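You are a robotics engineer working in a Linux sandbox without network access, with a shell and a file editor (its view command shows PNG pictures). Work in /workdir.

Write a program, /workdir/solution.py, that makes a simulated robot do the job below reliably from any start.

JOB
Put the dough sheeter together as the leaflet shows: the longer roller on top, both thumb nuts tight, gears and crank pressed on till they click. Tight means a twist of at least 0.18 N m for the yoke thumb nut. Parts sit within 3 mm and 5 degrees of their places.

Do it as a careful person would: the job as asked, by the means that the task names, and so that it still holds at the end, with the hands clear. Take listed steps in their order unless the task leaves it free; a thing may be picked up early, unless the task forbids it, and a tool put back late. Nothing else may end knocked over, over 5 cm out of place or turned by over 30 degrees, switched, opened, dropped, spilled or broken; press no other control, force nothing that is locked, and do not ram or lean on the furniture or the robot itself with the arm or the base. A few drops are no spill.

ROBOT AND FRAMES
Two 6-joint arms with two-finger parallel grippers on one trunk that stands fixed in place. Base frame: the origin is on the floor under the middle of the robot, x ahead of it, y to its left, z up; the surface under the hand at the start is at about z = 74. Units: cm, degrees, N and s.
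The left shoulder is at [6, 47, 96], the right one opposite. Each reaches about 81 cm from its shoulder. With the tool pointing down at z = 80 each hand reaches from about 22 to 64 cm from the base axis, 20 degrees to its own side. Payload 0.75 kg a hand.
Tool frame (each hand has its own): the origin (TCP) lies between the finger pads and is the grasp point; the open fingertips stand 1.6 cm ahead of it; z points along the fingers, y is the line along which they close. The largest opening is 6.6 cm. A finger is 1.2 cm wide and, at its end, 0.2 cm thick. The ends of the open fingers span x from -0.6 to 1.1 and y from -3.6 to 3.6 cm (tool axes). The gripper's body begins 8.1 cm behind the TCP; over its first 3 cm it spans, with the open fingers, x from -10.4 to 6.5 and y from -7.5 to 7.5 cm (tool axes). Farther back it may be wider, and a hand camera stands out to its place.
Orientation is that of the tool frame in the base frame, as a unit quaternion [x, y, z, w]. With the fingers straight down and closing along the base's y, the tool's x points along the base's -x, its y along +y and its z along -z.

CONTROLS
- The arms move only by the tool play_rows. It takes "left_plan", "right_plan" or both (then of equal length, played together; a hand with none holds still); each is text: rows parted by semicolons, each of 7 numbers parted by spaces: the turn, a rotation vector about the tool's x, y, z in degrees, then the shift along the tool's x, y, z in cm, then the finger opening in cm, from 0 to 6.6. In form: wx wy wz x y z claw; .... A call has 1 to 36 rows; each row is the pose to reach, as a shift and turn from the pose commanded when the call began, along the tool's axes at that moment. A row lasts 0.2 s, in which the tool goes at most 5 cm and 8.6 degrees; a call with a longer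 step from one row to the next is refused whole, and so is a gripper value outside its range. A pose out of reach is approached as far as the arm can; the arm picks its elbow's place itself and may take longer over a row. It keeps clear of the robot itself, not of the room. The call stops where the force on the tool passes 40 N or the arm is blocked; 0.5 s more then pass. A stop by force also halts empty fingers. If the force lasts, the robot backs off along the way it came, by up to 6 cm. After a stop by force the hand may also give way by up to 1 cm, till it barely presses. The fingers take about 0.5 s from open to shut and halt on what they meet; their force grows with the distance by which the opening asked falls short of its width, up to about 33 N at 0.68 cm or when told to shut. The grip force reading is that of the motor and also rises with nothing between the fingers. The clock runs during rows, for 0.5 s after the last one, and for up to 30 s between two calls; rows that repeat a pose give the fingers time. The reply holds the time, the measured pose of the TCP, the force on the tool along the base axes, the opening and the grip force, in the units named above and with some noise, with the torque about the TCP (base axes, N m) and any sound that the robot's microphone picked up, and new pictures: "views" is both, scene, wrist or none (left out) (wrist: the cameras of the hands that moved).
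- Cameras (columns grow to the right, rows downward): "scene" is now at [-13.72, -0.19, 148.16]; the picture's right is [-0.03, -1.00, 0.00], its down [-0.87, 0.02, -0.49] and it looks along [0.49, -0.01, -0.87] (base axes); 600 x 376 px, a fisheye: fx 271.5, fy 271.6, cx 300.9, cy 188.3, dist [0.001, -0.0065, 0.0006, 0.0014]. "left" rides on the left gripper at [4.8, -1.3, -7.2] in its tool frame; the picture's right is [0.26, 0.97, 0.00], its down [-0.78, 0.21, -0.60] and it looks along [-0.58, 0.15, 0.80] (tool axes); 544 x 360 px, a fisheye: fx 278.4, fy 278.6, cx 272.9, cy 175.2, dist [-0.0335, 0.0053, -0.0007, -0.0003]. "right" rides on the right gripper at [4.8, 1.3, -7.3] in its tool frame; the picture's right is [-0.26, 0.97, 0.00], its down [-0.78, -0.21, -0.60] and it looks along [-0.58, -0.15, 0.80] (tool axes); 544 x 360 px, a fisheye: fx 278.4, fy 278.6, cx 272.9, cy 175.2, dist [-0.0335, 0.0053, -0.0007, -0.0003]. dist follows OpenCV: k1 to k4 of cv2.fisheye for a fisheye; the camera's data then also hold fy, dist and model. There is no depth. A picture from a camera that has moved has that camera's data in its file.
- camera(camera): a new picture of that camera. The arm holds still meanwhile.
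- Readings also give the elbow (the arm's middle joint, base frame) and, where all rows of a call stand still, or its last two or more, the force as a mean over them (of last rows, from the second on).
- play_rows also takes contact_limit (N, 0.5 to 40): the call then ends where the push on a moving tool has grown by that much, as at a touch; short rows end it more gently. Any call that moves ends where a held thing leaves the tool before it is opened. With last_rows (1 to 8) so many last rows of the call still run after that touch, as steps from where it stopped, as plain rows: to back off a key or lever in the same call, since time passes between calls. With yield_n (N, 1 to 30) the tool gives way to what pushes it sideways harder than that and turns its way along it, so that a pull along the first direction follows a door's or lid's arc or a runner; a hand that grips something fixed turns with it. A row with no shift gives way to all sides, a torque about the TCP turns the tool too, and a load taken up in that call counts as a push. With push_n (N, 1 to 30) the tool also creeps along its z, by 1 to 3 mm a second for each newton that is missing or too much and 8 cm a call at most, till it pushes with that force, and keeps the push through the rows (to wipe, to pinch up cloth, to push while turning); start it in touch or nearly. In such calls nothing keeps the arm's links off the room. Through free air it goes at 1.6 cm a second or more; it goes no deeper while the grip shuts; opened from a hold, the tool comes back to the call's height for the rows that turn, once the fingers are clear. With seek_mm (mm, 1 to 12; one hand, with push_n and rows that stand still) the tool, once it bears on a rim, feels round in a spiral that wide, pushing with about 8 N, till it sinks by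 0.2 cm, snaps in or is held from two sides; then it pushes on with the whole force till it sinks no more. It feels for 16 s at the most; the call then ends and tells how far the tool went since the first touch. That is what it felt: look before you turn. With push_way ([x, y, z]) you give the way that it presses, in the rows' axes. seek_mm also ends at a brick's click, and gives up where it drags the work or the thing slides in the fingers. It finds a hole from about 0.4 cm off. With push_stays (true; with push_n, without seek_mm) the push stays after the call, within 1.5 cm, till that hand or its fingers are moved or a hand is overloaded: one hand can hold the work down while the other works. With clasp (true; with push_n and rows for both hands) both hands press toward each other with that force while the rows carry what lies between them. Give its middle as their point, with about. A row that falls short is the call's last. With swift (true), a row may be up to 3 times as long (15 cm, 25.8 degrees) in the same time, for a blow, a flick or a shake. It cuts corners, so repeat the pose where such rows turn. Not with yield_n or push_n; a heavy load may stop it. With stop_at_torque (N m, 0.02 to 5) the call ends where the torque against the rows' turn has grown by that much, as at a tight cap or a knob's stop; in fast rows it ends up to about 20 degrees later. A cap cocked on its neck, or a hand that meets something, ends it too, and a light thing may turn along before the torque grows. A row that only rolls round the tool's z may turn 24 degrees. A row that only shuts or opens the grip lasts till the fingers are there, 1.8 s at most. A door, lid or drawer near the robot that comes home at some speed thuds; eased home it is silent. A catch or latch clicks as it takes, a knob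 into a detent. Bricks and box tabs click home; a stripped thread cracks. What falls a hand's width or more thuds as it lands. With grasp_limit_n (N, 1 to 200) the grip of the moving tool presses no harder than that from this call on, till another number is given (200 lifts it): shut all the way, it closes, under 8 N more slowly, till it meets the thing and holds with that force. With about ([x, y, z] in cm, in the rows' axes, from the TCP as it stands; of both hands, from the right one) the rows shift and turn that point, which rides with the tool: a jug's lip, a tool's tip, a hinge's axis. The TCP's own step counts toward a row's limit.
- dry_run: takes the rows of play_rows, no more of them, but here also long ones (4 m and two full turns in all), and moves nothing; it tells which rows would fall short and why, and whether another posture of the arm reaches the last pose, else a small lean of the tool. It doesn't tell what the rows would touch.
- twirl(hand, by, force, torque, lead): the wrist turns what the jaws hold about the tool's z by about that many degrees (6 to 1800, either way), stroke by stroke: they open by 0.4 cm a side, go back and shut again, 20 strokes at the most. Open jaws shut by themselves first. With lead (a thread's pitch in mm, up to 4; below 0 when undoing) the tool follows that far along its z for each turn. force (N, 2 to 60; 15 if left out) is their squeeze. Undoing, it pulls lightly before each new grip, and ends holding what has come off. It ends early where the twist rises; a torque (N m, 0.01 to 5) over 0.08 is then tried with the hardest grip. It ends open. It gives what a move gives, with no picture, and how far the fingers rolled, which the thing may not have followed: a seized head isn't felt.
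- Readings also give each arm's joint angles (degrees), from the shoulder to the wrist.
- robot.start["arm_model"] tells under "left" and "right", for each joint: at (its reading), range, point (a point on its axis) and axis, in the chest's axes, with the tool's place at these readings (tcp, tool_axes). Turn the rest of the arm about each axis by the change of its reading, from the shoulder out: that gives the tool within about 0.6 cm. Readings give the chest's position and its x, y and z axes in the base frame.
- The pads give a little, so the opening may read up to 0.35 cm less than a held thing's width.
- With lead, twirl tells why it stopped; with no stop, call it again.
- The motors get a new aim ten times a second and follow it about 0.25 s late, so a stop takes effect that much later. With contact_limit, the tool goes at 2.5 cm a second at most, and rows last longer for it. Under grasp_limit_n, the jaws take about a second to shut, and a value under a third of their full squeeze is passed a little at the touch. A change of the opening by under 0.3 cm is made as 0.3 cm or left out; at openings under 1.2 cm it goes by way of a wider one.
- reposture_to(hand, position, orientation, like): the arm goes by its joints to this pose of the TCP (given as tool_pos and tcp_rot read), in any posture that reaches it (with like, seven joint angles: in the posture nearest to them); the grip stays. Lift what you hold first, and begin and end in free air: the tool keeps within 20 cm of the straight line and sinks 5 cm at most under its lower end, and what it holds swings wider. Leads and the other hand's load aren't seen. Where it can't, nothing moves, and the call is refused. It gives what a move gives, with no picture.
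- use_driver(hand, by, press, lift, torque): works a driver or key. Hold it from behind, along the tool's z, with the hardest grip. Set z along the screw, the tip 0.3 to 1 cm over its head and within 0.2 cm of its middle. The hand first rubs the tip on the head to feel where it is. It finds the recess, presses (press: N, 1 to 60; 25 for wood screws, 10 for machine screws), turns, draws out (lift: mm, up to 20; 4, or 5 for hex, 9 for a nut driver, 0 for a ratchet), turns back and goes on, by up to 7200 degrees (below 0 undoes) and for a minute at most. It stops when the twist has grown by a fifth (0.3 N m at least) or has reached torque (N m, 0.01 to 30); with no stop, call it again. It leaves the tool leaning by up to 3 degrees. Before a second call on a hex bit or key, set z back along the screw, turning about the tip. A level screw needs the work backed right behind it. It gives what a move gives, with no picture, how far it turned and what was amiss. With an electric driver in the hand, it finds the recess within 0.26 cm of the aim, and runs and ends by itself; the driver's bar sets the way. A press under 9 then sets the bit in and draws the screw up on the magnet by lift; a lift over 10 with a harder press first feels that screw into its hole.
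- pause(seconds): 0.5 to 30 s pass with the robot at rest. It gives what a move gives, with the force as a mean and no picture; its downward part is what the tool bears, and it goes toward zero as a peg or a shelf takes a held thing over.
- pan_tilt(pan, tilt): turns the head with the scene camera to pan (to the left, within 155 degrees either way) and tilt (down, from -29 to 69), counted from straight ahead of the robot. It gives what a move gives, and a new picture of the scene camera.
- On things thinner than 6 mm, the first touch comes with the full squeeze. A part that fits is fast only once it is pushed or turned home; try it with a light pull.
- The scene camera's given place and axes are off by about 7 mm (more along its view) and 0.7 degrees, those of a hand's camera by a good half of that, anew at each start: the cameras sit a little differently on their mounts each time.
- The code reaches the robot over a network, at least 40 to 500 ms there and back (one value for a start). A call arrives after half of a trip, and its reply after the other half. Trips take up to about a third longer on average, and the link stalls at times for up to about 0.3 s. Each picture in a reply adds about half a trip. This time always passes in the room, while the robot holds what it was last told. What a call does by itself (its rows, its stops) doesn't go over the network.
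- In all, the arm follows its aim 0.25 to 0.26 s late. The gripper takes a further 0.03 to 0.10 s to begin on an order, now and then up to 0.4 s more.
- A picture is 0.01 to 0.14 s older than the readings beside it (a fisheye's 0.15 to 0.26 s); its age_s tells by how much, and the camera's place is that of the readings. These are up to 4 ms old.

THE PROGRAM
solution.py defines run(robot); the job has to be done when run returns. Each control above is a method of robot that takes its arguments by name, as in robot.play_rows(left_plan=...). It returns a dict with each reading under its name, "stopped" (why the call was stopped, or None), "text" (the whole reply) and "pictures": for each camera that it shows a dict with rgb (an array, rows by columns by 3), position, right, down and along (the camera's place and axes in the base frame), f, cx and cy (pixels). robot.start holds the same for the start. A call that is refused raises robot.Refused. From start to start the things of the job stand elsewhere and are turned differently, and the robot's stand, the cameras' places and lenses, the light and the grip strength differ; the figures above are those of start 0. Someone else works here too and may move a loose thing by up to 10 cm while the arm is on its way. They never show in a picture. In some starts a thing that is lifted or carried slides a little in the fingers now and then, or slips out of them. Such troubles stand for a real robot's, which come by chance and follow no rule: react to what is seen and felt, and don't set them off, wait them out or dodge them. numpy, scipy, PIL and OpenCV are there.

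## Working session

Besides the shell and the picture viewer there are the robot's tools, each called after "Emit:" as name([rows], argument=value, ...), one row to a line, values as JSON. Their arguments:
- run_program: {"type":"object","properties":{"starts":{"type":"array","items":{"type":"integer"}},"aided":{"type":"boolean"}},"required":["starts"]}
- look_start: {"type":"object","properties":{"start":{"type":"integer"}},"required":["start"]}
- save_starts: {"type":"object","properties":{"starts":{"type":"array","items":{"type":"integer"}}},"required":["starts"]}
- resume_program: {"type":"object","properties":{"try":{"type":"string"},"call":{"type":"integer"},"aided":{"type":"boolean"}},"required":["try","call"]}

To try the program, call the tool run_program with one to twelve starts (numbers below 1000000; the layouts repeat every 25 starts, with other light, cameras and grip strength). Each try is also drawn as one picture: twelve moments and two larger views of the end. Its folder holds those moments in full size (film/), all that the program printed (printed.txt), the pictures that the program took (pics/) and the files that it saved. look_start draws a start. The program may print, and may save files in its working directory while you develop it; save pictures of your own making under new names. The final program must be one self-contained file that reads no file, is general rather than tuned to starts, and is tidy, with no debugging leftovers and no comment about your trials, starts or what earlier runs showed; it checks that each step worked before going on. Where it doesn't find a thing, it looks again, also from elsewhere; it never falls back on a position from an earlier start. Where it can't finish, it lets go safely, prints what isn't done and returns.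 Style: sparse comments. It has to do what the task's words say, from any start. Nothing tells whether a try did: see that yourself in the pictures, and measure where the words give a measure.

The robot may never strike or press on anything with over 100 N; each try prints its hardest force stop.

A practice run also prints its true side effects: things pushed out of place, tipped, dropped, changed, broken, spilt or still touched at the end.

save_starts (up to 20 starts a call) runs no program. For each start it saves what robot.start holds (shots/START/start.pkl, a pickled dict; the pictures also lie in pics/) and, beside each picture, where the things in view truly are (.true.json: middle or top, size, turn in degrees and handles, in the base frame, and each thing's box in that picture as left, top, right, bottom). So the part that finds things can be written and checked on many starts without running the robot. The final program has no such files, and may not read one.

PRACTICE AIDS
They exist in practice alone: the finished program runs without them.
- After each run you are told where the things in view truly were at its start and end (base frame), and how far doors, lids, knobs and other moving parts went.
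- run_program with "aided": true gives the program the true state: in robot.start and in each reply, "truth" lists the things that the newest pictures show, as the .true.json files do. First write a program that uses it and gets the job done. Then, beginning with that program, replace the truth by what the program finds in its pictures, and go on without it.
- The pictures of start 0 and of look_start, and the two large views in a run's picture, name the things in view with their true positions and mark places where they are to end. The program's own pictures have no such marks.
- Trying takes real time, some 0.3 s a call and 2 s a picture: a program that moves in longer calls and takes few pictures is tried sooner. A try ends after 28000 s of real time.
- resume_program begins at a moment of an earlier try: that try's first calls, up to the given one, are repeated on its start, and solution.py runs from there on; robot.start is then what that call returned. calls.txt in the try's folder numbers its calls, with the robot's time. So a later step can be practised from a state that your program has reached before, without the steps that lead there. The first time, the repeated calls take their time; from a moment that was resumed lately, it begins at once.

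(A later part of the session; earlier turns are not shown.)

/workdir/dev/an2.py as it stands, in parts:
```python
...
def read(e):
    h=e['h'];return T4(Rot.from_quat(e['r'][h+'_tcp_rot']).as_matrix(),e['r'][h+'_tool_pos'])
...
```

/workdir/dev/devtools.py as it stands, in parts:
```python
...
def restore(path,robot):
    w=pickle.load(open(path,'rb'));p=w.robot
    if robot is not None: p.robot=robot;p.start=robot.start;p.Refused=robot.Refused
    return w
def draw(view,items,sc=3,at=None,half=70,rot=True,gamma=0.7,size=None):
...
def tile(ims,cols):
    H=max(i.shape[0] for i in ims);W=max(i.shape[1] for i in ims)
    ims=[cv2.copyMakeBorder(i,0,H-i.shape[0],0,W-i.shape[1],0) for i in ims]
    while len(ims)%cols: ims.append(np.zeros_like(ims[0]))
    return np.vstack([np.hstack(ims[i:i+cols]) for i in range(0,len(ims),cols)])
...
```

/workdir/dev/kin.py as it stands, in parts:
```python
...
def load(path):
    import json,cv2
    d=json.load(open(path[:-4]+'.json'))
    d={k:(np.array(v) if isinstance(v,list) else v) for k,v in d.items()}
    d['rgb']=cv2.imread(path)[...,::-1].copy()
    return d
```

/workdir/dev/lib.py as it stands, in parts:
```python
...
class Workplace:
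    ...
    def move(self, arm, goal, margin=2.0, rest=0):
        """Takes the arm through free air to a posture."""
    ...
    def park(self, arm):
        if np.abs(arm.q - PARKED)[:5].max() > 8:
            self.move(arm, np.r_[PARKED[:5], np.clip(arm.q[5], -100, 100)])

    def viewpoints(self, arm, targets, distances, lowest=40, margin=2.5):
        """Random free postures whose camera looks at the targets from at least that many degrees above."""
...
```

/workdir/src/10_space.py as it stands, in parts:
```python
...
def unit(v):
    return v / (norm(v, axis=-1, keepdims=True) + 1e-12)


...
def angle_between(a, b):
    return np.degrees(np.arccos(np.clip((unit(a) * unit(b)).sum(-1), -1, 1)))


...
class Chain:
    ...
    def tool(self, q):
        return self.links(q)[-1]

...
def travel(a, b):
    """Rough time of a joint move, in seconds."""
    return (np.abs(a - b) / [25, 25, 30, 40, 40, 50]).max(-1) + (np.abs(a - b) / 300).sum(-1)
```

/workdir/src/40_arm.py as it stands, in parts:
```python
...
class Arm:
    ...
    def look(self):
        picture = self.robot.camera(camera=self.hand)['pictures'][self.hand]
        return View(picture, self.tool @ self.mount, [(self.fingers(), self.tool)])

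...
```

```bash
cd /workdir && cat src/50_room.py src/55_calib.py
```

```text
# ---------------------------------------------------------------- keeping clear

TABLE = 74.0
CLUTTER = 4.6


@dataclass
class Bulk:
    """A box, or a cylinder along its z."""
    pose: np.ndarray
    half: np.ndarray
    round: bool = False

    def at(self, T):
        return Bulk(T @ self.pose, self.half, self.round)


def crate(xs, ys, zs):
    ends = np.array([xs, ys, zs], float)
    return Bulk(shift(ends.mean(1)), np.abs(ends[:, 1] - ends[:, 0]) / 2)


def rod(radius, a, b):
    a, b = np.asarray(a, float), np.asarray(b, float)
    along = unit(b - a)
    across = unit(np.cross(along, X if abs(along[0]) < 0.9 else Y))
    return Bulk(rigid(np.column_stack([across, np.cross(along, across), along]), (a + b) / 2),
                np.array([radius, 1e3, norm(b - a) / 2]), True)


def frame_bulk():
    bulk = [crate((-6, 6), (-10, 10), (0, 1.7)), crate((-4, -3.2), (-6.6, 6.6), (0, 4.3)),
            crate((0, 7.05), (-6.6, 6.6), (-0.4, 0)).at(shift([3.2, 0, 8.9]) @ spin(Y, -14))]
    for s in SIDES:
        ys = (s * 6.6, s * 8.2)
        bulk += [crate((-4, 4), ys, (0, SLOT_FLOOR))] + [crate((t * 1.25, t * 4), ys, (0, POST_TOP)) for t in SIDES]
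        bulk += [rod(0.3, (x, s * CHEEK, 14), (x, s * CHEEK, top)) for x, top in ((-STUD, STUD_TOP), (STUD, 15.8))]
    return bulk


def skin(corners, step):
    """Points on the faces of a solid, given by its corners as block() orders them."""
    c = np.reshape(corners, (2, 2, 2, 3))
    counts = [int(norm(np.diff(c, axis=k), axis=-1).max() / step) + 2 for k in range(3)]
    t = lattice(*[np.linspace(0, 1, n) for n in counts])
    t = t[((t == 0) | (t == 1)).any(1)]
    u, v, w = (np.c_[1 - t[:, k], t[:, k]] for k in range(3))
    return np.einsum('ni,nj,nk,ijkc->nc', u, v, w, c)


class Body:
    """Small balls on the hand and on what it holds, in tool axes, grouped for a quick first test."""

    def __init__(self, opening, held=None):
        balls = [(skin(block(*size), 1.0), 0.45) for size in (
            ((-1.9, 1.9), (-7.5, 7.5), (-10.2, -7.4)), ((4.3, 6.4), (-2.1, 2.1), (-9, -7.3)),
            ((1.9, 4.3), (-1.3, 1.3), (-8.9, -8.2)), ((-10.6, -5.8), (-2.2, 2.2), (-14, -9)),
            ((-5.8, 2.4), (-2, 2), (-14, -10)), ((-3.3, 2.6), (-3.8, 3.8), (-17.5, -12.5)),
            ((-2.8, 2.9), (opening / 2 + 0.8, opening / 2 + 2.7), (-7.4, -4.2)),
            ((-2.8, 2.9), (-opening / 2 - 2.7, -opening / 2 - 0.8), (-7.4, -4.2)))]
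        for side in SIDES:
            blade = finger_solids(opening, side)[0].reshape(3, 4, 3)
            for levels, step, radius in ((blade[:2], 0.4, 0.03), (blade[1:], 0.7, 0.2)):
                balls.append((skin(np.stack(levels, 1), step), radius))
        if held is not None:
            balls.append((held, 0.1))
        balls = np.vstack([np.c_[points, np.full(len(points), radius)] for points, radius in balls])
        groups = [balls]
        while len(groups) < 96:
            group = groups.pop(int(np.argmax([len(g) * np.ptp(g[:, :3], axis=0).max() for g in groups])))
            order = group[:, np.ptp(group[:, :3], axis=0).argmax()].argsort()
            groups += np.array_split(group[order], 2)
        most = max(map(len, groups))
        self.balls = np.array([np.resize(g, (most, 4)) for g in groups])
        self.centres = self.balls[..., :3].mean(1)
        self.radii = (norm(self.balls[..., :3] - self.centres[:, None], axis=2) + self.balls[..., 3]).max(1)


class Obstacles:
    def __init__(self, bulk):
        self.back = inverse(np.array([b.pose for b in bulk]))
        self.half = np.array([b.half for b in bulk])
        self.round = np.array([b.round for b in bulk])

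    def distance(self, points, which):
        """From points (n, m, 3) to the n bulks named by which."""
        p = np.abs(carry(self.back[which], points))
        p[..., 0] = np.where(self.round[which, None], np.hypot(p[..., 0], p[..., 1]), p[..., 0])
        p -= self.half[which, None]
        return norm(np.maximum(p, 0), axis=-1) + np.minimum(p.max(-1), 0)

    def hand_gap(self, body, tools, enough):
        gaps = np.full(len(tools), float(enough))
        for first in range(0, len(tools), 32):
            T = tools[first:first + 32]
            every = np.arange(len(self.half))
            near = every[self.distance(carry(T, -6 * Z)[None], every).min(1) < 24 + enough]
            centres = carry(T, body.centres).reshape(1, -1, 3)
            rough = self.distance(centres, near).reshape(len(near), len(T), -1) - body.radii
            sure = (rough + 2 * body.radii).min((0, 2), initial=enough)
            which, k, group = np.nonzero(rough < sure[:, None])
            balls = body.balls[group]
            fine = self.distance(carry(T[k], balls[..., :3]), near[which]) - balls[..., 3]
            np.minimum.at(gaps, first + k, fine.min(1))
        return gaps

    def gap(self, chain, body, q, enough=3.0):
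        """The least distance of hand, wrist and forearm to anything, for each posture."""
        _, _, elbow, *_, tool = chain.links(np.reshape(q, (-1, 6)))
        spine = carry(elbow, np.linspace(0, FOREARM, 9)[:, None] * Z)
        every = np.arange(len(self.half))
        arm = self.distance(spine.reshape(1, -1, 3), every).min(0).reshape(len(tool), -1).min(1) - 4.5
        return np.minimum(arm, self.hand_gap(body, tool, enough))


def arm_bulk(arm):
    _, upper, elbow, wrist, *_, tool = arm.chain.links(arm.q)
    return [rod(5, upper[:3, 3], elbow[:3, 3]), rod(5, elbow[:3, 3], carry(wrist, np.zeros(3))),
            crate((-11, 7), (-8, 8), (-25, 3)).at(tool)]


def joint_line(a, b):
    return np.linspace(a, b, int((np.abs(b - a) / [1.5, 1.5, 2, 4, 4, 7]).max()) + 2)


def find_route(chain, body, obstacles, start, goal, margin, rng):
    """Joint angles from start to goal through free air, with the gap at each."""
    ends = obstacles.gap(chain, body, [start, goal], margin + 2)
    places = chain.tool([start, goal])[:, :3, 3]
    if ends[1] < 0:
        raise Setback('there is no room for the hand')

    def leg(a, b):
        path = joint_line(a, b)
        away = norm(chain.tool(path)[:, None, :3, 3] - places, axis=2)
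        needed = np.minimum(margin, (ends - 0.15 + 0.25 * away).min(1))
        if (obstacles.gap(chain, body, path[::4], margin) < needed[::4]).any():
            return None
        gaps = obstacles.gap(chain, body, path, margin + 2)
        return (path, gaps) if (gaps >= needed).all() else None

    nodes, legs = np.array([start, goal]), {}
    for wide in (0, 0.3, 0.6, 1, 1.5):
        if wide:
            share = np.clip(rng.uniform(-0.25, 1.25, (40, 1)), 0, 1)
            q = start + share * (goal - start)
            lift = wide * (rng.uniform(0, 25, (40, 1)) * Z + rng.normal(0, 5, (40, 3)))
            q = np.where(rng.random((40, 1)) < 0.5, chain.joints(shift(lift) @ chain.tool(q)),
                         q + wide * (rng.normal(0, 12, (40, 6)) - 20 * np.eye(6)[1]))
            q = q[slack(q) > 0]
            nodes = np.vstack([nodes, q[obstacles.gap(chain, body, q, margin) >= margin]]) if len(q) else nodes
        cost = travel(nodes[:, None], nodes[None]) + 0.3
        for (i, j), found in legs.items():
            cost[i, j] = np.inf if found is None else cost[i, j]
        for _ in range(40):
            ahead = cost[:, 1].copy()
            ahead[1] = 0
            for _ in range(3):
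                ahead = np.minimum(ahead, (cost + ahead).min(1))
            if not np.isfinite(ahead[0]):
                break
            stops = [0]
            while stops[-1] != 1:
                stops.append(int((cost[stops[-1]] + ahead).argmin()))
            for pair in zip(stops, stops[1:]):
                if pair not in legs:
                    legs[pair] = leg(*nodes[list(pair)])
                if legs[pair] is None:
                    cost[pair] = np.inf
                    break
            else:
                return [np.concatenate(part) for part in zip(*(legs[pair] for pair in zip(stops, stops[1:])))]
    raise Setback('there is no free way for the arm')


# ---------------------------------------------------------------- calibration

FRAME_MIDDLE = shift(9 * Z)


def whitener(information, floor):
    """Scales a pose error to unit spread, given a fit's information and the least spread to expect."""
    covariance = 2 * np.linalg.inv(information + 1e-2 * np.eye(6)) + np.diag(np.repeat(floor, 3) ** 2)
    return np.linalg.inv(np.linalg.cholesky(covariance))


class Calibration:
    """Finds the frame's place and each arm's joint offsets, camera mount and footing from the hand cameras."""

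    ARM_SPREAD = np.r_[1.2, 0.6, 0.6, 3, 3, 4, 0.35, 0.35, 0.7, 0.3, 0.3, 0.3, 0.1, 0.1, 0.1, 0.25, 0.25, 0.01]

    def __init__(self, arms, frame):
        self.arms, self.first_guess, self.frame = arms, frame, frame
        self.spread = np.r_[1.5, 1.5, 0.1, 2.5, np.tile(self.ARM_SPREAD, 2)]
        self.x = np.zeros(len(self.spread))
        self.sightings = {arm: [] for arm in arms}
        self.mounts = {}

    def frame_of(self, x):
        return self.first_guess @ shift(x[:3]) @ spin(Z, x[3])

    def arm_of(self, x, arm):
        offsets, mount, base = x[4:].reshape(2, 3, 6)[self.arms.index(arm)]
        return offsets, arm.design_mount @ twist(mount), Chain(arm.side, arm.nominal.base @ twist(base))

    def seen_from(self, x, arm, reads):
        offsets, mount, chain = self.arm_of(x, arm)
        return inverse(chain.tool(reads + offsets) @ mount) @ self.frame_of(x) @ FRAME_MIDDLE

    def misses(self, x, arm):
        if not self.sightings[arm]:
            return np.zeros((0, 6))
        reads, seen, weights = map(np.array, zip(*self.sightings[arm]))
        return np.einsum('nij,nj->ni', weights, untwist(inverse(seen) @ self.seen_from(x, arm, reads)))

    def residuals(self, x):
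        parts = [x / self.spread] + [self.misses(x, arm).ravel() for arm in self.arms]
        for arm, (fingers, weight) in self.mounts.items():
            parts.append(weight @ untwist(inverse(fingers) @ inverse(self.arm_of(x, arm)[1])))
        return np.concatenate(parts)

    def solve(self):
        for loss in ('soft_l1', 'cauchy'):
            found = least_squares(self.residuals, self.x, x_scale=self.spread, loss=loss, f_scale=3, max_nfev=25, ftol=1e-4)
            self.x = found.x
        self.information = found.jac.T @ found.jac
        self.frame = self.frame_of(self.x)
        for arm in self.arms:
            arm.offsets, arm.mount, arm.chain = self.arm_of(self.x, arm)

    def agreeing(self, arm):
        return int((norm(self.misses(self.x, arm), axis=1) < 6).sum())

    def see_fingers(self, arm, views):
        """In the mean of many pictures only the fingers stay sharp."""
        view = views[0].copy(arm.design_mount, np.mean([v.rgb for v in views], 0).astype(np.uint8))
        shape, steps = arm.fingers(), np.arange(-1.5, 1.51, 0.15)
        moves = shift(lattice(steps[3:-3], steps[3:-3], steps) @ arm.design_mount[:3, :3].T)
        fit = max((fit_edges([view], shape, T, np.repeat([0.3, 0.4], 3), T, reaches=(6, 4, 3, 2))
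                   for T in rank_moves(view, shape, EYE, moves, spread=7)), key=lambda fit: fit.support)
        if fit.quality > 0.45:
            self.mounts[arm] = inverse(view.pose) @ fit.pose, whitener(fit.information, [0.015, 0.05])
            arm.mount = inverse(self.mounts[arm][0])

    def see_frame(self, arm, read, view, shape, others=(), wide=False):
        guesses = [self.frame]
        if wide:
            turns = np.arange(-10, 10.1, 0.8)
            moves = view.pose @ twist(lattice([0], [0], [0], turns, turns, [-5, -2.5, 0, 2.5, 5])) @ inverse(view.pose)
            guesses = rank_moves(view, shape, self.frame, moves, others)
        fit = max((fit_edges([view], shape, T, np.repeat([1.5, 4] if wide else [0.2, 0.5], 3), T @ FRAME_MIDDLE, others,
                             (7, 5, 3, 2) if wide else (3, 2)) for T in guesses), key=lambda fit: fit.support)
        if fit.quality > 0.5 and fit.support > 80:
            self.sightings[arm].append((read, inverse(view.pose) @ fit.pose @ FRAME_MIDDLE,
                                        whitener(fit.information, [0.025, 0.07])))
        return fit

    def most_telling(self, arm, postures, count):
        """Picks postures whose pictures of the frame would fix the unknowns best, at little travel."""
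        reads = postures - arm.offsets
        now = inverse(self.seen_from(self.x, arm, reads))
        A = np.stack([untwist(now @ self.seen_from(self.x + 1e-3 * step, arm, reads)) * 1e3
                      for step in np.diag(self.spread)], -1) / np.repeat([0.05, 0.2], 3)[:, None]
        information, last, chosen = np.eye(len(self.x)), arm.q, []
        for _ in range(count):
            gain = np.linalg.slogdet(np.eye(6) + A @ np.linalg.inv(information) @ A.transpose(0, 2, 1))[1]
            i = (gain - 0.35 * travel(last, postures)).argmax()
            information, last = information + A[i].T @ A[i], postures[i]
            chosen.append(last)
        return min(itertools.permutations(chosen),
                   key=lambda order: travel(np.array((arm.q,) + order[:-1]), np.array(order)).sum())
```

```bash
cd /workdir && cat src/70_cell.py dev/devtools.py solution.py dev/build.py
```

```text
# ---------------------------------------------------------------- the workplace

class Workplace:
    """The two arms, and what is known of the table they work at."""

    def __init__(self, robot):
        self.robot = robot
        self.arms = [Arm(robot, 'left', -1), Arm(robot, 'right', 1)]
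        self.rng = np.random.default_rng(0)
        self.frame_shape = frame_shape()
        self.calibration = None
        self.leaflet = None
        self.parts = []
        self.held = {}
        self.bodies = {}

    @property
    def frame(self):
        return self.calibration.frame

    def other(self, arm):
        return self.arms[1 - self.arms.index(arm)]

    def body(self, opening):
        key = round(opening, 1)
        if key not in self.bodies:
            self.bodies[key] = Body(key)
        return self.bodies[key]

    def furniture(self, arm):
        """What never moves: the table, the robot's own plate and pedestals, the frame and the leaflet."""
        bulk = [crate((-50, 150), (-150, 150), (0, TABLE)), crate((-30, 17.6), (-65, 65), (77, 83.5))]
        bulk += [rod(9, carry(a.nominal.base, -13 * Z), carry(a.nominal.base, 4 * Z)) for a in self.arms]
        if self.calibration is None:
            return bulk + [crate((20, 150), (-150, 150), (0, TABLE + 18))]
        return bulk + [b.at(self.frame) for b in frame_bulk()] + self.leaflet

    def obstacles(self, arm, but=(), clutter=False):
        bulk = self.furniture(arm)
        bulk += [b.at(part.pose) for part in self.parts if part not in but and part not in self.held.values()
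                 for b in part.kind.bulk]
        if clutter:
            bulk += [crate((18, 150), (-150, 150), (0, TABLE + CLUTTER))] + arm_bulk(self.other(arm))
        return Obstacles(bulk)

    def move(self, arm, goal, margin=2.0, rest=0):
        """Takes the arm through free air to a posture."""
        body = self.body(max(arm.opening, arm.width))
        if arm in self.held:
            part = self.held[arm]
            body = Body(arm.width, carry(part.grasp, part.kind.outline))
        path, gaps = find_route(arm.chain, body, self.obstacles(arm, clutter=True), arm.q, goal, margin, self.rng)
        way = arm.follow(path, np.clip(1.2 * gaps, 1.2, 4.2), rest)
        arm.learn(goal, way)

    def park(self, arm):
        if np.abs(arm.q - PARKED)[:5].max() > 8:
            self.move(arm, np.r_[PARKED[:5], np.clip(arm.q[5], -100, 100)])

    def viewpoints(self, arm, targets, distances, lowest=40, margin=2.5):
        """Random free postures whose camera looks at the targets from at least that many degrees above."""
        n = len(targets)
        camera = (shift(targets) @ spin(Z, self.rng.uniform(0, 360, n)) @ spin(Y, 180 - self.rng.uniform(0, 90 - lowest, n))
                  @ spin(Z, self.rng.uniform(0, 360, n)) @ shift(-self.rng.uniform(*distances, (n, 1)) * Z))
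        q = arm.chain.joints(camera @ spin(X, -8) @ inverse(arm.mount))
        q = q[(slack(q) > 8) & (np.abs(q[:, 3]) < 100)][:300]
        return q[self.obstacles(arm, clutter=True).gap(arm.chain, self.body(OPEN), q, margin) >= margin] if len(q) else q

    def find_frame(self, view):
        red, green, _ = np.moveaxis(cv2.GaussianBlur(view.rgb, (0, 0), 1).astype(np.float32), 2, 0)
        greenness = np.clip(10 * (green - red) / (green + red + 10) - 1, -1, 1) * (green - red > 6)
        on = np.vstack([lattice([-5.5, -4.7], np.linspace(-8, 8, 7), [1.2]), lattice([-5, -2, 1], [-9.3, 9.3], [1.2]),
                        lattice([-STUD, STUD], [-CHEEK, CHEEK], [3, 6, 9, 12, 14])])
        off = np.vstack([lattice([-7.5], np.linspace(-9, 9, 7), [0]), lattice([-5, -2, 1], [-11.5, 11.5], [0]),
                         lattice([5, 8], [-4, 0, 4], [9.7])])
        places = shift(lattice(np.arange(26, 70), np.arange(-30, 31), [TABLE]))
        best = -np.inf, None
        for yaw in range(-30, 31, 5):
            T = places @ spin(Z, yaw)
            scores = (view.lookup(greenness, view.pixels(carry(T, on))).mean(1)
                      - view.lookup(greenness, view.pixels(carry(T, off))).mean(1))
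            best = max(best, (scores.max(), T[scores.argmax()]), key=lambda pair: pair[0])
        if best[0] < 0.5:
            return None
        return fit_edges([view], self.frame_shape, best[1], [1, 1, 0, 0, 0, 5], reaches=(3, 2)).pose

    def calibrate(self, arm):
        """Looks at the frame from many postures. Returns the pictures, with their readings."""
        taken = []
        for count in (7, 4, 4):
            targets = carry(self.frame, 8 * Z) + self.rng.normal(0, 1.5, (4000, 3))
            postures = self.viewpoints(arm, targets, (21, 30), lowest=25, margin=4.5)
            new = []
            for q in self.calibration.most_telling(arm, postures, count):
                self.move(arm, q, margin=4.5, rest=2)
                new.append((arm.read, arm.look()))
            taken += new
            self.calibration.see_fingers(arm, [view for _, view in taken])
            for read, view in new:
                self.repose(arm, read, view)
                self.calibration.see_frame(arm, read, view, self.frame_shape, wide=True)
                view.cache.clear()
            self.calibration.solve()
            if arm in self.calibration.mounts and self.calibration.agreeing(arm) >= 6:
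                return taken
        raise Setback(f'the {arm.hand} arm could not be calibrated')

    @staticmethod
    def repose(arm, read, view):
        tool = arm.chain.tool(read + arm.offsets)
        view.pose, view.screens = tool @ arm.mount, [(view.screens[0][0], tool)]
"""Development helpers: logging proxy, checkpoints, drawing."""
import pickle,os,sys,time,json
from lib import *
import lib
np.set_printoptions(suppress=True,precision=2,linewidth=200)
def which(): return int(os.getcwd().split('start')[-1].split('_')[0])
class Proxy:
    """Counts calls and logs replies."""
    def __init__(s,robot,n=0):
        s.robot=robot;s.start=robot.start;s.Refused=robot.Refused;s.n=n;s.verbose=False;s.truth={}
    def __getattr__(s,name):
        if name.startswith('__'): raise AttributeError(name)
        f=getattr(s.robot,name)
        def g(**k):
            s.n+=1;r=f(**k)
            with open('replies.txt','a') as o: o.write(f'--- {s.n} {name} { {a:(b if len(str(b))<150 else str(b)[:60]+" ... "+str(b)[-80:]) for a,b in k.items()} }\n{r.get("text")}\n')
            return r
        return g
    def __getstate__(s): return dict(n=s.n,verbose=s.verbose)
    def __setstate__(s,d): s.__dict__.update(d)
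def save(w,name):
    bodies=w.bodies;w.bodies={}
    pickle.dump(w,open(f'ck_{name}.pkl','wb'));w.bodies=bodies
    print(f'== checkpoint {name} after call {w.robot.n}')
def restore(path,robot):
    w=pickle.load(open(path,'rb'));p=w.robot
    if robot is not None: p.robot=robot;p.start=robot.start;p.Refused=robot.Refused
    return w
def draw(view,items,sc=3,at=None,half=70,rot=True,gamma=0.7,size=None):
    im=(255*(view.rgb[...,::-1]/255.)**gamma).astype(np.uint8)
    if at is not None:
        c=view.pixels(np.asarray(at,float));sc=(size or 420)/(2*half);o=c-half;W=H=size or 420
    else: o=np.zeros(2);W,H=int(view.size[0]*sc),int(view.size[1]*sc)
    im=cv2.warpAffine(im,np.array([[sc,0,-o[0]*sc],[0,sc,-o[1]*sc]]),(W,H),flags=cv2.INTER_CUBIC)
    for it in items:
        sh,T=it[:2];col=it[2] if len(it)>2 else (255,0,255)
        for u in (view.edges(sh,T,it[3] if len(it)>3 else ())[1]-o)*sc: cv2.circle(im,(int(u[0]*8),int(u[1]*8)),7,col,-1,cv2.LINE_AA,3)
    return im[::-1,::-1].copy() if rot else im
def tile(ims,cols):
    H=max(i.shape[0] for i in ims);W=max(i.shape[1] for i in ims)
    ims=[cv2.copyMakeBorder(i,0,H-i.shape[0],0,W-i.shape[1],0) for i in ims]
    while len(ims)%cols: ims.append(np.zeros_like(ims[0]))
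    return np.vstack([np.hstack(ims[i:i+cols]) for i in range(0,len(ims),cols)])
def truth(s):
    return pickle.load(open('/workdir/tmp/layouts.pkl','rb'))[s%25][1]
def pick_truth(s,name): return [shift([*x['centre'][:2],74])@spin(Z,x['yaw']) for x in truth(s) if name in x['name']]
import sys; sys.path.insert(0,'/workdir/dev')
from devtools import *
def run(robot):
    t0=time.time()
    w=Workplace(Proxy(robot))
    for a in w.arms: a.resume()
    for a in w.arms: w.park(a)
    head=View(w.robot.camera(camera='scene')['pictures']['scene'])
    F=w.find_frame(head);print('frame',untwist(F))
    w.calibration=Calibration(w.arms,F);w.leaflet=[crate((24,50),(-32,32),(0,27)).at(F)]
    views={}
    for a in w.arms:
        views[a.hand]=w.calibrate(a);w.park(a)
        c=w.calibration;print(a.hand,len(views[a.hand]),norm(c.misses(c.x,a),axis=1),'learned',a.learned)
    print(untwist(w.frame),'\n',c.x[4:].reshape(6,6),'\n',np.sqrt(np.diag(np.linalg.inv(c.information)))[4:].reshape(6,6))
    for a in w.arms:
        for read,v in views[a.hand]: w.repose(a,read,v)
    pickle.dump((head,views),open('views.pkl','wb'))
    save(w,'cal');print('time',time.time()-t0,time.process_time(),a.reply['t'])
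import glob,sys
src=''.join(open(f).read() for f in sorted(glob.glob('/workdir/src/*.py')))
open('/workdir/dev/lib.py','w').write(src)
if 'final' in sys.argv: open('/workdir/solution.py','w').write(src)
print(len(src.splitlines()),'lines')
```

View /workdir/start0/pics/000_scene.png

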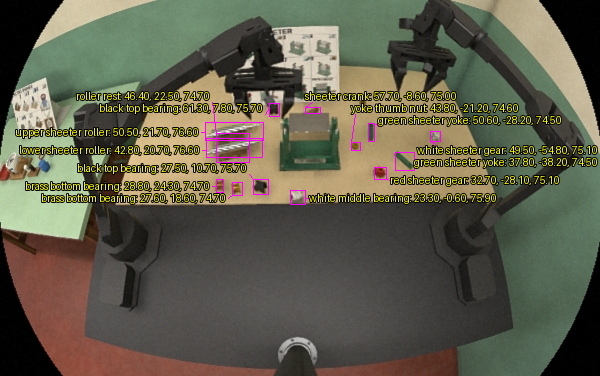

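```bash
cd /workdir && ls runs/011_start0 runs/011_start0/pics | head -70; cat dev/shapefit.py; python -c "
import pickle
L=pickle.load(open('tmp/layouts.pkl','rb'))
print(L[0][0])
for t in L[0][1]: print(t)
"; tail -30 runs/011_start0/replies.txt
```

```text
runs/011_start0:
calls.txt
ck_cal.pkl
film
film.png
pics
printed.txt
replies.txt
solution.py
views.pkl

runs/011_start0/pics:
000_left.json
000_left.png
000_right.json
000_right.png
000_scene.json
000_scene.png
006_scene.json
006_scene.png
008_left.json
008_left.png
011_left.json
011_left.png
013_left.json
013_left.png
015_left.json
015_left.png
018_left.json
018_left.png
020_left.json
020_left.png
023_left.json
023_left.png
027_right.json
027_right.png
030_right.json
030_right.png
032_right.json
032_right.png
034_right.json
034_right.png
037_right.json
037_right.png
039_right.json
039_right.png
043_right.json
043_right.png
from vis import *
def darkmask(pic,thr=62):
    im=cv2.GaussianBlur(pic['rgb'],(0,0),1.5).astype(int)
    m=((im.max(2)<thr+25)&(im.max(2)-im.min(2)<14)).astype(np.uint8)
    m=cv2.morphologyEx(m,cv2.MORPH_OPEN,np.ones((7,7)))
    return cv2.dilate(m,np.ones((7,7)))>0
def shapefit(make,par,free,views,sched=(6,4,3,2,2,2),psig=0.3,verbose=True,prior=(1.,.1)):
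    """views: list of dict(pic,T,mask,block)"""
    par=dict(par);p0=dict(par)
    for reach in sched:
        sh=make(**par);dV=[]
        for k in free:
            dV.append((make(**{**par,k:par[k]+1e-3},raw=True)-sh.V)*1e3)
        rows=[];n=len(free)+6*len(views)
        for vi,v in enumerate(views):
            i,P,uv,nrm,J,L=lines(v['pic'],sh,v['T'],v.get('block',()),v.get('mask'))
            pos,sc=candidates(v['pic'],uv,nrm,reach+1)
            A=np.zeros((len(i),n));Jo=J@v['T'][:3,:3]
            a,b,t=sh.abt[i].T;a=a.astype(int);b=b.astype(int)
            for j,d in enumerate(dV): A[:,j]=(Jo*(d[a]*(1-t[:,None])+d[b]*t[:,None])).sum(1)
            o=len(free)+6*vi;A[:,o:o+3]=Jo;A[:,o+3:o+6]=np.cross(sh.P[i],Jo)
            rows.append((A,pos,sc,np.minimum(1,L*.25/3)))
        A,pos,sc,wl=[np.concatenate(x) for x in zip(*rows)]
        x=np.zeros(n);reg=np.r_[np.full(len(free),1/psig**2),np.tile([1/prior[0]**2]*3+[1/prior[1]**2]*3,len(views))]
        for sg in np.geomspace(reach*.6,max(.7,reach*.25),8):
            tg,w=soft(pos,sc,A@x,sg);w=w*wl/sg**2*.3
            Hh=A.T@(A*w[:,None])+np.diag(reg);x=np.linalg.solve(Hh,A.T@(w*tg))
        for j,k in enumerate(free): par[k]+=x[j]
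        for vi,v in enumerate(views): v['T']=v['T']@twist(x[len(free)+6*vi:][:6])
    sd=np.sqrt(np.diag(np.linalg.inv(Hh)))
    if verbose:
        tg,w=soft(pos,sc,A@x,1.)
        print('rms',np.sqrt((w*(tg-A@x)**2).sum()/w.sum()),'inl',w.mean(),len(w))
        print(', '.join(f'{k}={par[k]:.3f}({sd[j]:.3f})' for j,k in enumerate(free)))
    return par
def mk(S,marks=(),raw=False,**k):
    return np.vstack(list(S)+[m[0] for m in marks]) if raw else Shape(S,marks=marks,**k)

def genfit(views,par,free,sig,sched=(6,4,3,2,2,2),verbose=True,step=.25):
    """views: list of (pic, fn(par)->(solids,marks,T), opts). sig: prior sd per key (about the initial value)."""
    par=dict(par);p0=dict(par)
    for reach in sched:
        rows=[]
        for pic,fn,opt in views:
            S,M,T=fn(par);sh=Shape(S,marks=M,step=step,mute=opt.get('mute',()))
            i,P,uv,nrm,J,L=lines(pic,sh,T,opt['block'](par) if 'block' in opt else (),opt.get('mask'))
            if not len(i): continue
            pos,sc=candidates(pic,uv,nrm,reach+1)
            a,b,t=sh.abt[i].T;a=a.astype(int);b=b.astype(int);A=np.zeros((len(i),len(free)))
            for j,k in enumerate(free):
                if 'keys' in opt and not opt['keys'](k): continue
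                S2,M2,T2=fn({**par,k:par[k]+1e-4});V=app(T2,np.vstack(list(S2)+[m[0] for m in M2]))
                A[:,j]=(J*(V[a]*(1-t[:,None])+V[b]*t[:,None]-P)).sum(1)*1e4
            rows.append((A,pos,sc,np.minimum(1,L*step/3)))
        A,pos,sc,wl=[np.concatenate(x) for x in zip(*rows)]
        x=np.zeros(len(free));reg=np.array([1/sig(k)**2 for k in free]);off=np.array([p0[k]-par[k] for k in free])
        for sg in np.geomspace(reach*.6,max(.7,reach*.25),8):
            tg,w=soft(pos,sc,A@x,sg);w=w*wl/sg**2*.3
            Hh=A.T@(A*w[:,None])+np.diag(reg);x=np.linalg.solve(Hh,A.T@(w*tg)+reg*off)
        for j,k in enumerate(free): par[k]+=x[j]
    sd=np.sqrt(np.diag(np.linalg.inv(Hh)))
    if verbose:
        tg,w=soft(pos,sc,A@x,1.)
        print('rms',np.sqrt((w*(tg-A@x)**2).sum()/w.sum()).round(2),'inl',w.mean().round(2),len(w))
        print(', '.join(f'{k}={par[k]:.3f}({sd[j]:.3f})' for j,k in enumerate(free) if '#' not in k))
    return par
def pose6(par,tag): return twist(np.array([par.get(f'{tag}#{i}',0.) for i in range(6)]))
[[ 9.99963347e-01  8.56181626e-03  0.00000000e+00  4.05038783e+01]
 [-8.56181626e-03  9.99963347e-01  0.00000000e+00 -4.38702320e+00]
 [ 0.00000000e+00  0.00000000e+00  1.00000000e+00  7.40000000e+01]
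 [ 0.00000000e+00  0.00000000e+00  0.00000000e+00  1.00000000e+00]]
{'name': 'brass bottom bearing', 'centre': [28.8, 24.3, 74.7], 'size': [2.3, 3.6, 1.4], 'yaw': 95.0, 'tilt': 0, 'foot_top_z': [74.0, 75.4], 'box': [501, 1, 527, 33]}
{'name': 'brass bottom bearing', 'centre': [27.6, 18.6, 74.7], 'size': [2.3, 3.6, 1.4], 'yaw': 106.0, 'tilt': 0, 'foot_top_z': [74.0, 75.4], 'box': [484, -7, 509, 25]}
{'name': 'white middle bearing', 'centre': [52.1, 2.7, 75.9], 'size': [2.3, 3.6, 3.7], 'yaw': 28.0, 'tilt': 0, 'foot_top_z': [74.0, 77.7]}
{'name': 'white middle bearing', 'centre': [23.3, -0.6, 75.9], 'size': [2.3, 3.6, 3.7], 'yaw': 21.0, 'tilt': 0, 'foot_top_z': [74.0, 77.7], 'box': [399, -41, 442, -3]}
{'name': 'black top bearing', 'centre': [27.5, 10.7, 75.7], 'size': [2.3, 3.6, 3.4], 'yaw': 163.0, 'tilt': 0, 'foot_top_z': [74.0, 77.4], 'box': [454, -10, 491, 20]}
{'name': 'black top bearing', 'centre': [61.3, 7.8, 75.7], 'size': [2.3, 3.6, 3.4], 'yaw': -173.0, 'tilt': 0, 'foot_top_z': [74.0, 77.4]}
{'name': 'lower sheeter roller', 'centre': [42.8, 20.7, 76.6], 'size': [3.6, 3.6, 19.5], 'yaw': 13.0, 'tilt': 90, 'foot_top_z': [74.7, 78.5], 'box': [469, 47, 542, 112]}
{'name': 'upper sheeter roller', 'centre': [50.5, 21.7, 76.6], 'size': [3.6, 3.6, 21.0], 'yaw': -167.0, 'tilt': 90, 'foot_top_z': [74.7, 78.5], 'box': [487, 88, 539, 131]}
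{'name': 'green sheeter yoke', 'centre': [50.6, -28.2, 74.5], 'size': [1.8, 8.0, 1.0], 'yaw': -100.0, 'tilt': 0, 'foot_top_z': [74.0, 75.0], 'box': [281, 125, 292, 167]}
{'name': 'green sheeter yoke', 'centre': [37.8, -38.2, 74.5], 'size': [1.8, 8.0, 1.0], 'yaw': -52.0, 'tilt': 0, 'foot_top_z': [74.0, 75.0], 'box': [190, 72, 235, 110]}
{'name': 'yoke thumb nut', 'centre': [66.1, -27.7, 74.6], 'size': [2.6, 2.5, 1.2], 'yaw': -149.0, 'tilt': 0, 'foot_top_z': [74.0, 75.2], 'box': [296, 205, 309, 218]}
{'name': 'yoke thumb nut', 'centre': [43.8, -21.2, 74.6], 'size': [2.6, 2.5, 1.2], 'yaw': 88.0, 'tilt': 0, 'foot_top_z': [74.0, 75.2], 'box': [310, 96, 328, 113]}
{'name': 'white sheeter gear', 'centre': [49.5, -54.8, 75.1], 'size': [4.2, 4.4, 2.2], 'yaw': -161.0, 'tilt': 0, 'foot_top_z': [74.0, 76.2]}
{'name': 'red sheeter gear', 'centre': [32.7, -28.1, 75.1], 'size': [4.4, 4.2, 2.2], 'yaw': 70.0, 'tilt': 0, 'foot_top_z': [74.0, 76.2], 'box': [250, 35, 279, 62]}
{'name': 'sheeter crank', 'centre': [57.7, -8.6, 75.0], 'size': [8.1, 2.1, 6.0], 'yaw': 36.0, 'tilt': 90, 'foot_top_z': [73.9, 76.1]}
{'name': 'roller rest', 'centre': [46.4, 22.5, 74.7], 'size': [10.0, 14.0, 1.5], 'yaw': -77.0, 'tilt': 0, 'foot_top_z': [74.0, 75.5], 'box': [481, 47, 529, 121]}
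right_joint angles: [25.5, 13.8, 0.0, 120.1, 57.1, 33.6, -137.3]
right_elbow: [17.72, -41.41, 123.69]
right joints allow a turn about the tool's z of: [310.0, -40.0]
chest position: [-0.01, -0.0, 96.0]
chest axes: [[1.0, 0.0, 0.0], [0.0, 1.0, 0.0], [0.0, 0.0, 1.0]]
head pan, tilt: [-1.6, 60.7]
--- 35 camera {'camera': 'right'}
taken
--- 36 play_rows {'right_plan': '0.6831 -0.1166 -0.5933 -0.3580 -0.3432 -0.4828 6.6000;0.8626 ... 7 10.6129 -32.9903 6.6000;-5.5255 39.6915 17.8586 6.9523 11.6098 -34.2580 6.6000'}
t: 93.4
left_tool_pos: [27.89, 48.5, 105.99]
left_tcp_rot: [0.735, 0.668, 0.084, 0.079]
left_wrist_force: [0.9, 0.4, -1.0]
left_ft_torque: [0.03, 0.0, 0.0]
left_width: 6.6
left_finger_force: 0.0
left_joint angles: [-5.2, -35.5, 0.0, 122.6, 1.4, 79.8, -100.8]
left_elbow: [-6.48, 45.89, 123.9]
right_tool_pos: [28.54, -49.45, 106.23]
right_tcp_rot: [0.721, -0.681, 0.112, -0.067]
right_wrist_force: [1.9, -0.2, 1.2]
right_ft_torque: [0.01, -0.11, 0.0]
right_width: 6.6
right_finger_force: 0.0
right_joint angles: [-4.4, -35.2, 0.0, 122.3, -2.1, 78.0, -97.6]
right_elbow: [-6.39, -45.97, 123.9]
right joints allow a turn about the tool's z of: [270.0, -70.0]
chest position: [-0.01, -0.0, 96.0]
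chest axes: [[1.0, 0.0, 0.0], [0.0, 1.0, 0.0], [0.0, 0.0, 1.0]]
head pan, tilt: [-1.6, 60.7]
```

```bash
cd /workdir && cat > solution.py <<'E'
import sys; sys.path.insert(0,'/workdir/dev')
from devtools import *
def run(robot):
    w=restore('/workdir/runs/011_start0/ck_cal.pkl',robot)
    L,R=w.arms
    shots=[]
    def shoot(arm,name,p,n,dist=(12,14),lowest=25):
        qs=w.viewpoints(arm,np.tile(p,(6000,1)),dist,lowest=lowest,margin=1.5)
        eyes=unit((arm.chain.tool(qs)@arm.mount)[:,:3,3]-p)
        ch=[int(np.argmax(eyes[:,2]))]
        while len(ch)<n:
            d=np.min([angle_between(eyes,eyes[c]) for c in ch],0)-3*travel(qs[ch[-1]],qs)
            ch.append(int(d.argmax()))
        for c in ch:
            try: w.move(arm,qs[c],rest=2)
            except Setback as e: print(e);continue
            shots.append((name,arm.look()))
    shoot(L,'roller',np.array([45.3,29,76.6]),3,(13,15))
    shoot(L,'roller',np.array([48,13,76.6]),4,(13,15))
    shoot(L,'brass',np.array([28.2,21.5,74.6]),3)
    shoot(L,'black',np.array([27.5,10.7,75.6]),3)
    shoot(L,'white',np.array([52.1,2.7,75.6]),2)
    w.park(L)
    shoot(R,'crank',np.array([57.7,-8.6,75.]),5)
    shoot(R,'red',np.array([32.7,-28.1,75.]),3)
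    shoot(R,'nut',np.array([43.8,-21.2,74.6]),2)
    w.park(R)
    pickle.dump(shots,open('shots.pkl','wb'))
E
python dev/build.py
```

```text
1058 lines
```

Emit:
resume_program(try="011_start0", call=36)

```text
start 0: the program crashed; ended at 122 s after 14 calls; force stops 0; side effects: none; picture: runs/012_start0/film.png
truly, at the start (base frame, cm): brass bottom bearing middle [28.8, 24.3, 74.7], turned 95.0 degrees; brass bottom bearing middle [27.6, 18.6, 74.7], turned 106.0 degrees; white middle bearing middle [52.1, 2.7, 75.9], turned 28.0 degrees; white middle bearing middle [23.3, -0.6, 75.9], turned 21.0 degrees; black top bearing middle [27.5, 10.7, 75.7], turned 163.0 degrees; black top bearing middle [61.3, 7.8, 75.7], turned -173.0 degrees; lower sheeter roller middle [42.8, 20.7, 76.6], turned 13.0 degrees; upper sheeter roller middle [50.5, 21.7, 76.6], turned -167.0 degrees; green sheeter yoke middle [50.6, -28.2, 74.5], turned -100.0 degrees; green sheeter yoke middle [37.8, -38.2, 74.5], turned -52.0 degrees; yoke thumb nut middle [66.1, -27.7, 74.6], turned -149.0 degrees; yoke thumb nut middle [43.8, -21.2, 74.6], turned 88.0 degrees; white sheeter gear middle [49.5, -54.8, 75.1], turned -161.0 degrees; red sheeter gear middle [32.7, -28.1, 75.1], turned 70.0 degrees; sheeter crank middle [57.7, -8.6, 75.0], turned 36.0 degrees; roller rest middle [46.4, 22.5, 74.7], turned -77.0 degrees
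truly, at the end (base frame, cm): brass bottom bearing middle [28.8, 24.3, 74.7], turned 95.0 degrees; brass bottom bearing middle [27.6, 18.6, 74.7], turned 106.0 degrees; white middle bearing middle [52.1, 2.7, 75.9], turned 28.0 degrees; white middle bearing middle [23.3, -0.6, 75.9], turned 21.0 degrees; black top bearing middle [27.5, 10.7, 75.7], turned 163.0 degrees; black top bearing middle [61.3, 7.8, 75.7], turned -173.0 degrees; lower sheeter roller middle [42.8, 20.7, 76.6], turned 13.0 degrees; upper sheeter roller middle [50.5, 21.7, 76.6], turned -167.0 degrees; green sheeter yoke middle [50.6, -28.2, 74.5], turned -100.0 degrees; green sheeter yoke middle [37.8, -38.2, 74.5], turned -52.0 degrees; yoke thumb nut middle [66.1, -27.7, 74.6], turned -149.0 degrees; yoke thumb nut middle [43.8, -21.2, 74.6], turned 88.0 degrees; white sheeter gear middle [49.5, -54.8, 75.1], turned -161.0 degrees; red sheeter gear middle [32.7, -28.1, 75.1], turned 70.0 degrees; sheeter crank middle [57.7, -8.6, 75.0], turned 36.0 degrees; roller rest middle [46.4, 22.5, 74.7], turned -77.0 degrees
Traceback (most recent call last):
  File "solution.py", line 20, in run
    shoot(L,'brass',np.array([28.2,21.5,74.6]),3)
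    ~~~~~^^^^^^^^^^^^^^^^^^^^^^^^^^^^^^^^^^^^^^^^
  File "solution.py", line 10, in shoot
    ch=[int(np.argmax(eyes[:,2]))]
            ~~~~~~~~~^^^^^^^^^^^
ValueError: attempt to get argmax of an empty sequence
```

```bash
cd /workdir && sed -i 's/dist=(12,14)/dist=(13,17)/; s/(13,15))/(13,16))/' solution.py && sed -i 's/    L,R=w.arms/    L,R=w.arms;lib.CLUTTER=3.7/' solution.py && python - <<'E'
import sys; sys.path.insert(0,'/workdir/dev')
from devtools import *
w=restore('/workdir/runs/011_start0/ck_cal.pkl',None);L,R=w.arms;lib.CLUTTER=3.7
for a,p in ((L,[28.2,21.5,74.6]),(L,[27.5,10.7,75.6]),(L,[52.1,2.7,75.6]),(R,[57.7,-8.6,75]),(R,[32.7,-28.1,75.]),(R,[43.8,-21.2,74.6])):
    print(len(w.viewpoints(a,np.tile(p,(6000,1)),(13,17),lowest=25,margin=1.5)))
E
```

```text
29
43
13
1
58
36
```

```bash
cd /workdir && python - <<'E'
s=open('solution.py').read()
s=s.replace("qs=w.viewpoints(arm,np.tile(p,(6000,1)),dist,lowest=lowest,margin=1.5)","qs=np.vstack([w.viewpoints(arm,np.tile(p,(6000,1)),dist,lowest=lowest,margin=1.5) for _ in range(6)])")
s=s.replace("np.array([57.7,-8.6,75.]),5)","np.array([57.7,-8.6,75.]),5,(14,20))")
open('solution.py','w').write(s)
E
```

```text
(no output)
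```

Emit:
resume_program(try="011_start0", call=36)

```text
start 0: the program ran to its end; ended at 272 s after 58 calls; force stops 0; side effects: none; picture: runs/013_start0/film.png
truly, at the start (base frame, cm): brass bottom bearing middle [28.8, 24.3, 74.7], turned 95.0 degrees; brass bottom bearing middle [27.6, 18.6, 74.7], turned 106.0 degrees; white middle bearing middle [52.1, 2.7, 75.9], turned 28.0 degrees; white middle bearing middle [23.3, -0.6, 75.9], turned 21.0 degrees; black top bearing middle [27.5, 10.7, 75.7], turned 163.0 degrees; black top bearing middle [61.3, 7.8, 75.7], turned -173.0 degrees; lower sheeter roller middle [42.8, 20.7, 76.6], turned 13.0 degrees; upper sheeter roller middle [50.5, 21.7, 76.6], turned -167.0 degrees; green sheeter yoke middle [50.6, -28.2, 74.5], turned -100.0 degrees; green sheeter yoke middle [37.8, -38.2, 74.5], turned -52.0 degrees; yoke thumb nut middle [66.1, -27.7, 74.6], turned -149.0 degrees; yoke thumb nut middle [43.8, -21.2, 74.6], turned 88.0 degrees; white sheeter gear middle [49.5, -54.8, 75.1], turned -161.0 degrees; red sheeter gear middle [32.7, -28.1, 75.1], turned 70.0 degrees; sheeter crank middle [57.7, -8.6, 75.0], turned 36.0 degrees; roller rest middle [46.4, 22.5, 74.7], turned -77.0 degrees
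truly, at the end (base frame, cm): brass bottom bearing middle [28.8, 24.3, 74.7], turned 95.0 degrees; brass bottom bearing middle [27.6, 18.6, 74.7], turned 106.0 degrees; white middle bearing middle [52.1, 2.7, 75.9], turned 28.0 degrees; white middle bearing middle [23.3, -0.6, 75.9], turned 21.0 degrees; black top bearing middle [27.5, 10.7, 75.7], turned 163.0 degrees; black top bearing middle [61.3, 7.8, 75.7], turned -173.0 degrees; lower sheeter roller middle [42.8, 20.7, 76.6], turned 13.0 degrees; upper sheeter roller middle [50.5, 21.7, 76.6], turned -167.0 degrees; green sheeter yoke middle [50.6, -28.2, 74.5], turned -100.0 degrees; green sheeter yoke middle [37.8, -38.2, 74.5], turned -52.0 degrees; yoke thumb nut middle [66.1, -27.7, 74.6], turned -149.0 degrees; yoke thumb nut middle [43.8, -21.2, 74.6], turned 88.0 degrees; white sheeter gear middle [49.5, -54.8, 75.1], turned -161.0 degrees; red sheeter gear middle [32.7, -28.1, 75.1], turned 70.0 degrees; sheeter crank middle [57.7, -8.6, 75.0], turned 36.0 degrees
```

```bash
cd /workdir && cat > dev/v1.py <<'E'
import sys; sys.path.insert(0,'/workdir/dev')
from devtools import *
shots=pickle.load(open('/workdir/runs/013_start0/shots.pkl','rb'))
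print([n for n,v in shots])
cv2.imwrite('/workdir/tmp/a.png',tile([draw(v,[],sc=1.2) for n,v in shots[:7]],3))
P=dict(brass=[28.2,21.5,74.6],black=[27.5,10.7,75.6],white=[52.1,2.7,75.6],crank=[57.7,-8.6,75],red=[32.7,-28.1,75],nut=[43.8,-21.2,74.6])
cv2.imwrite('/workdir/tmp/b.png',tile([draw(v,[],at=P[n],half=100 if n in('brass','crank') else 60,size=320) for n,v in shots[7:]],6))
E
python dev/v1.py
```

```text
['roller', 'roller', 'roller', 'roller', 'roller', 'roller', 'roller', 'brass', 'brass', 'brass', 'black', 'black', 'black', 'white', 'white', 'crank', 'crank', 'crank', 'crank', 'crank', 'red', 'red', 'red', 'nut', 'nut']
```

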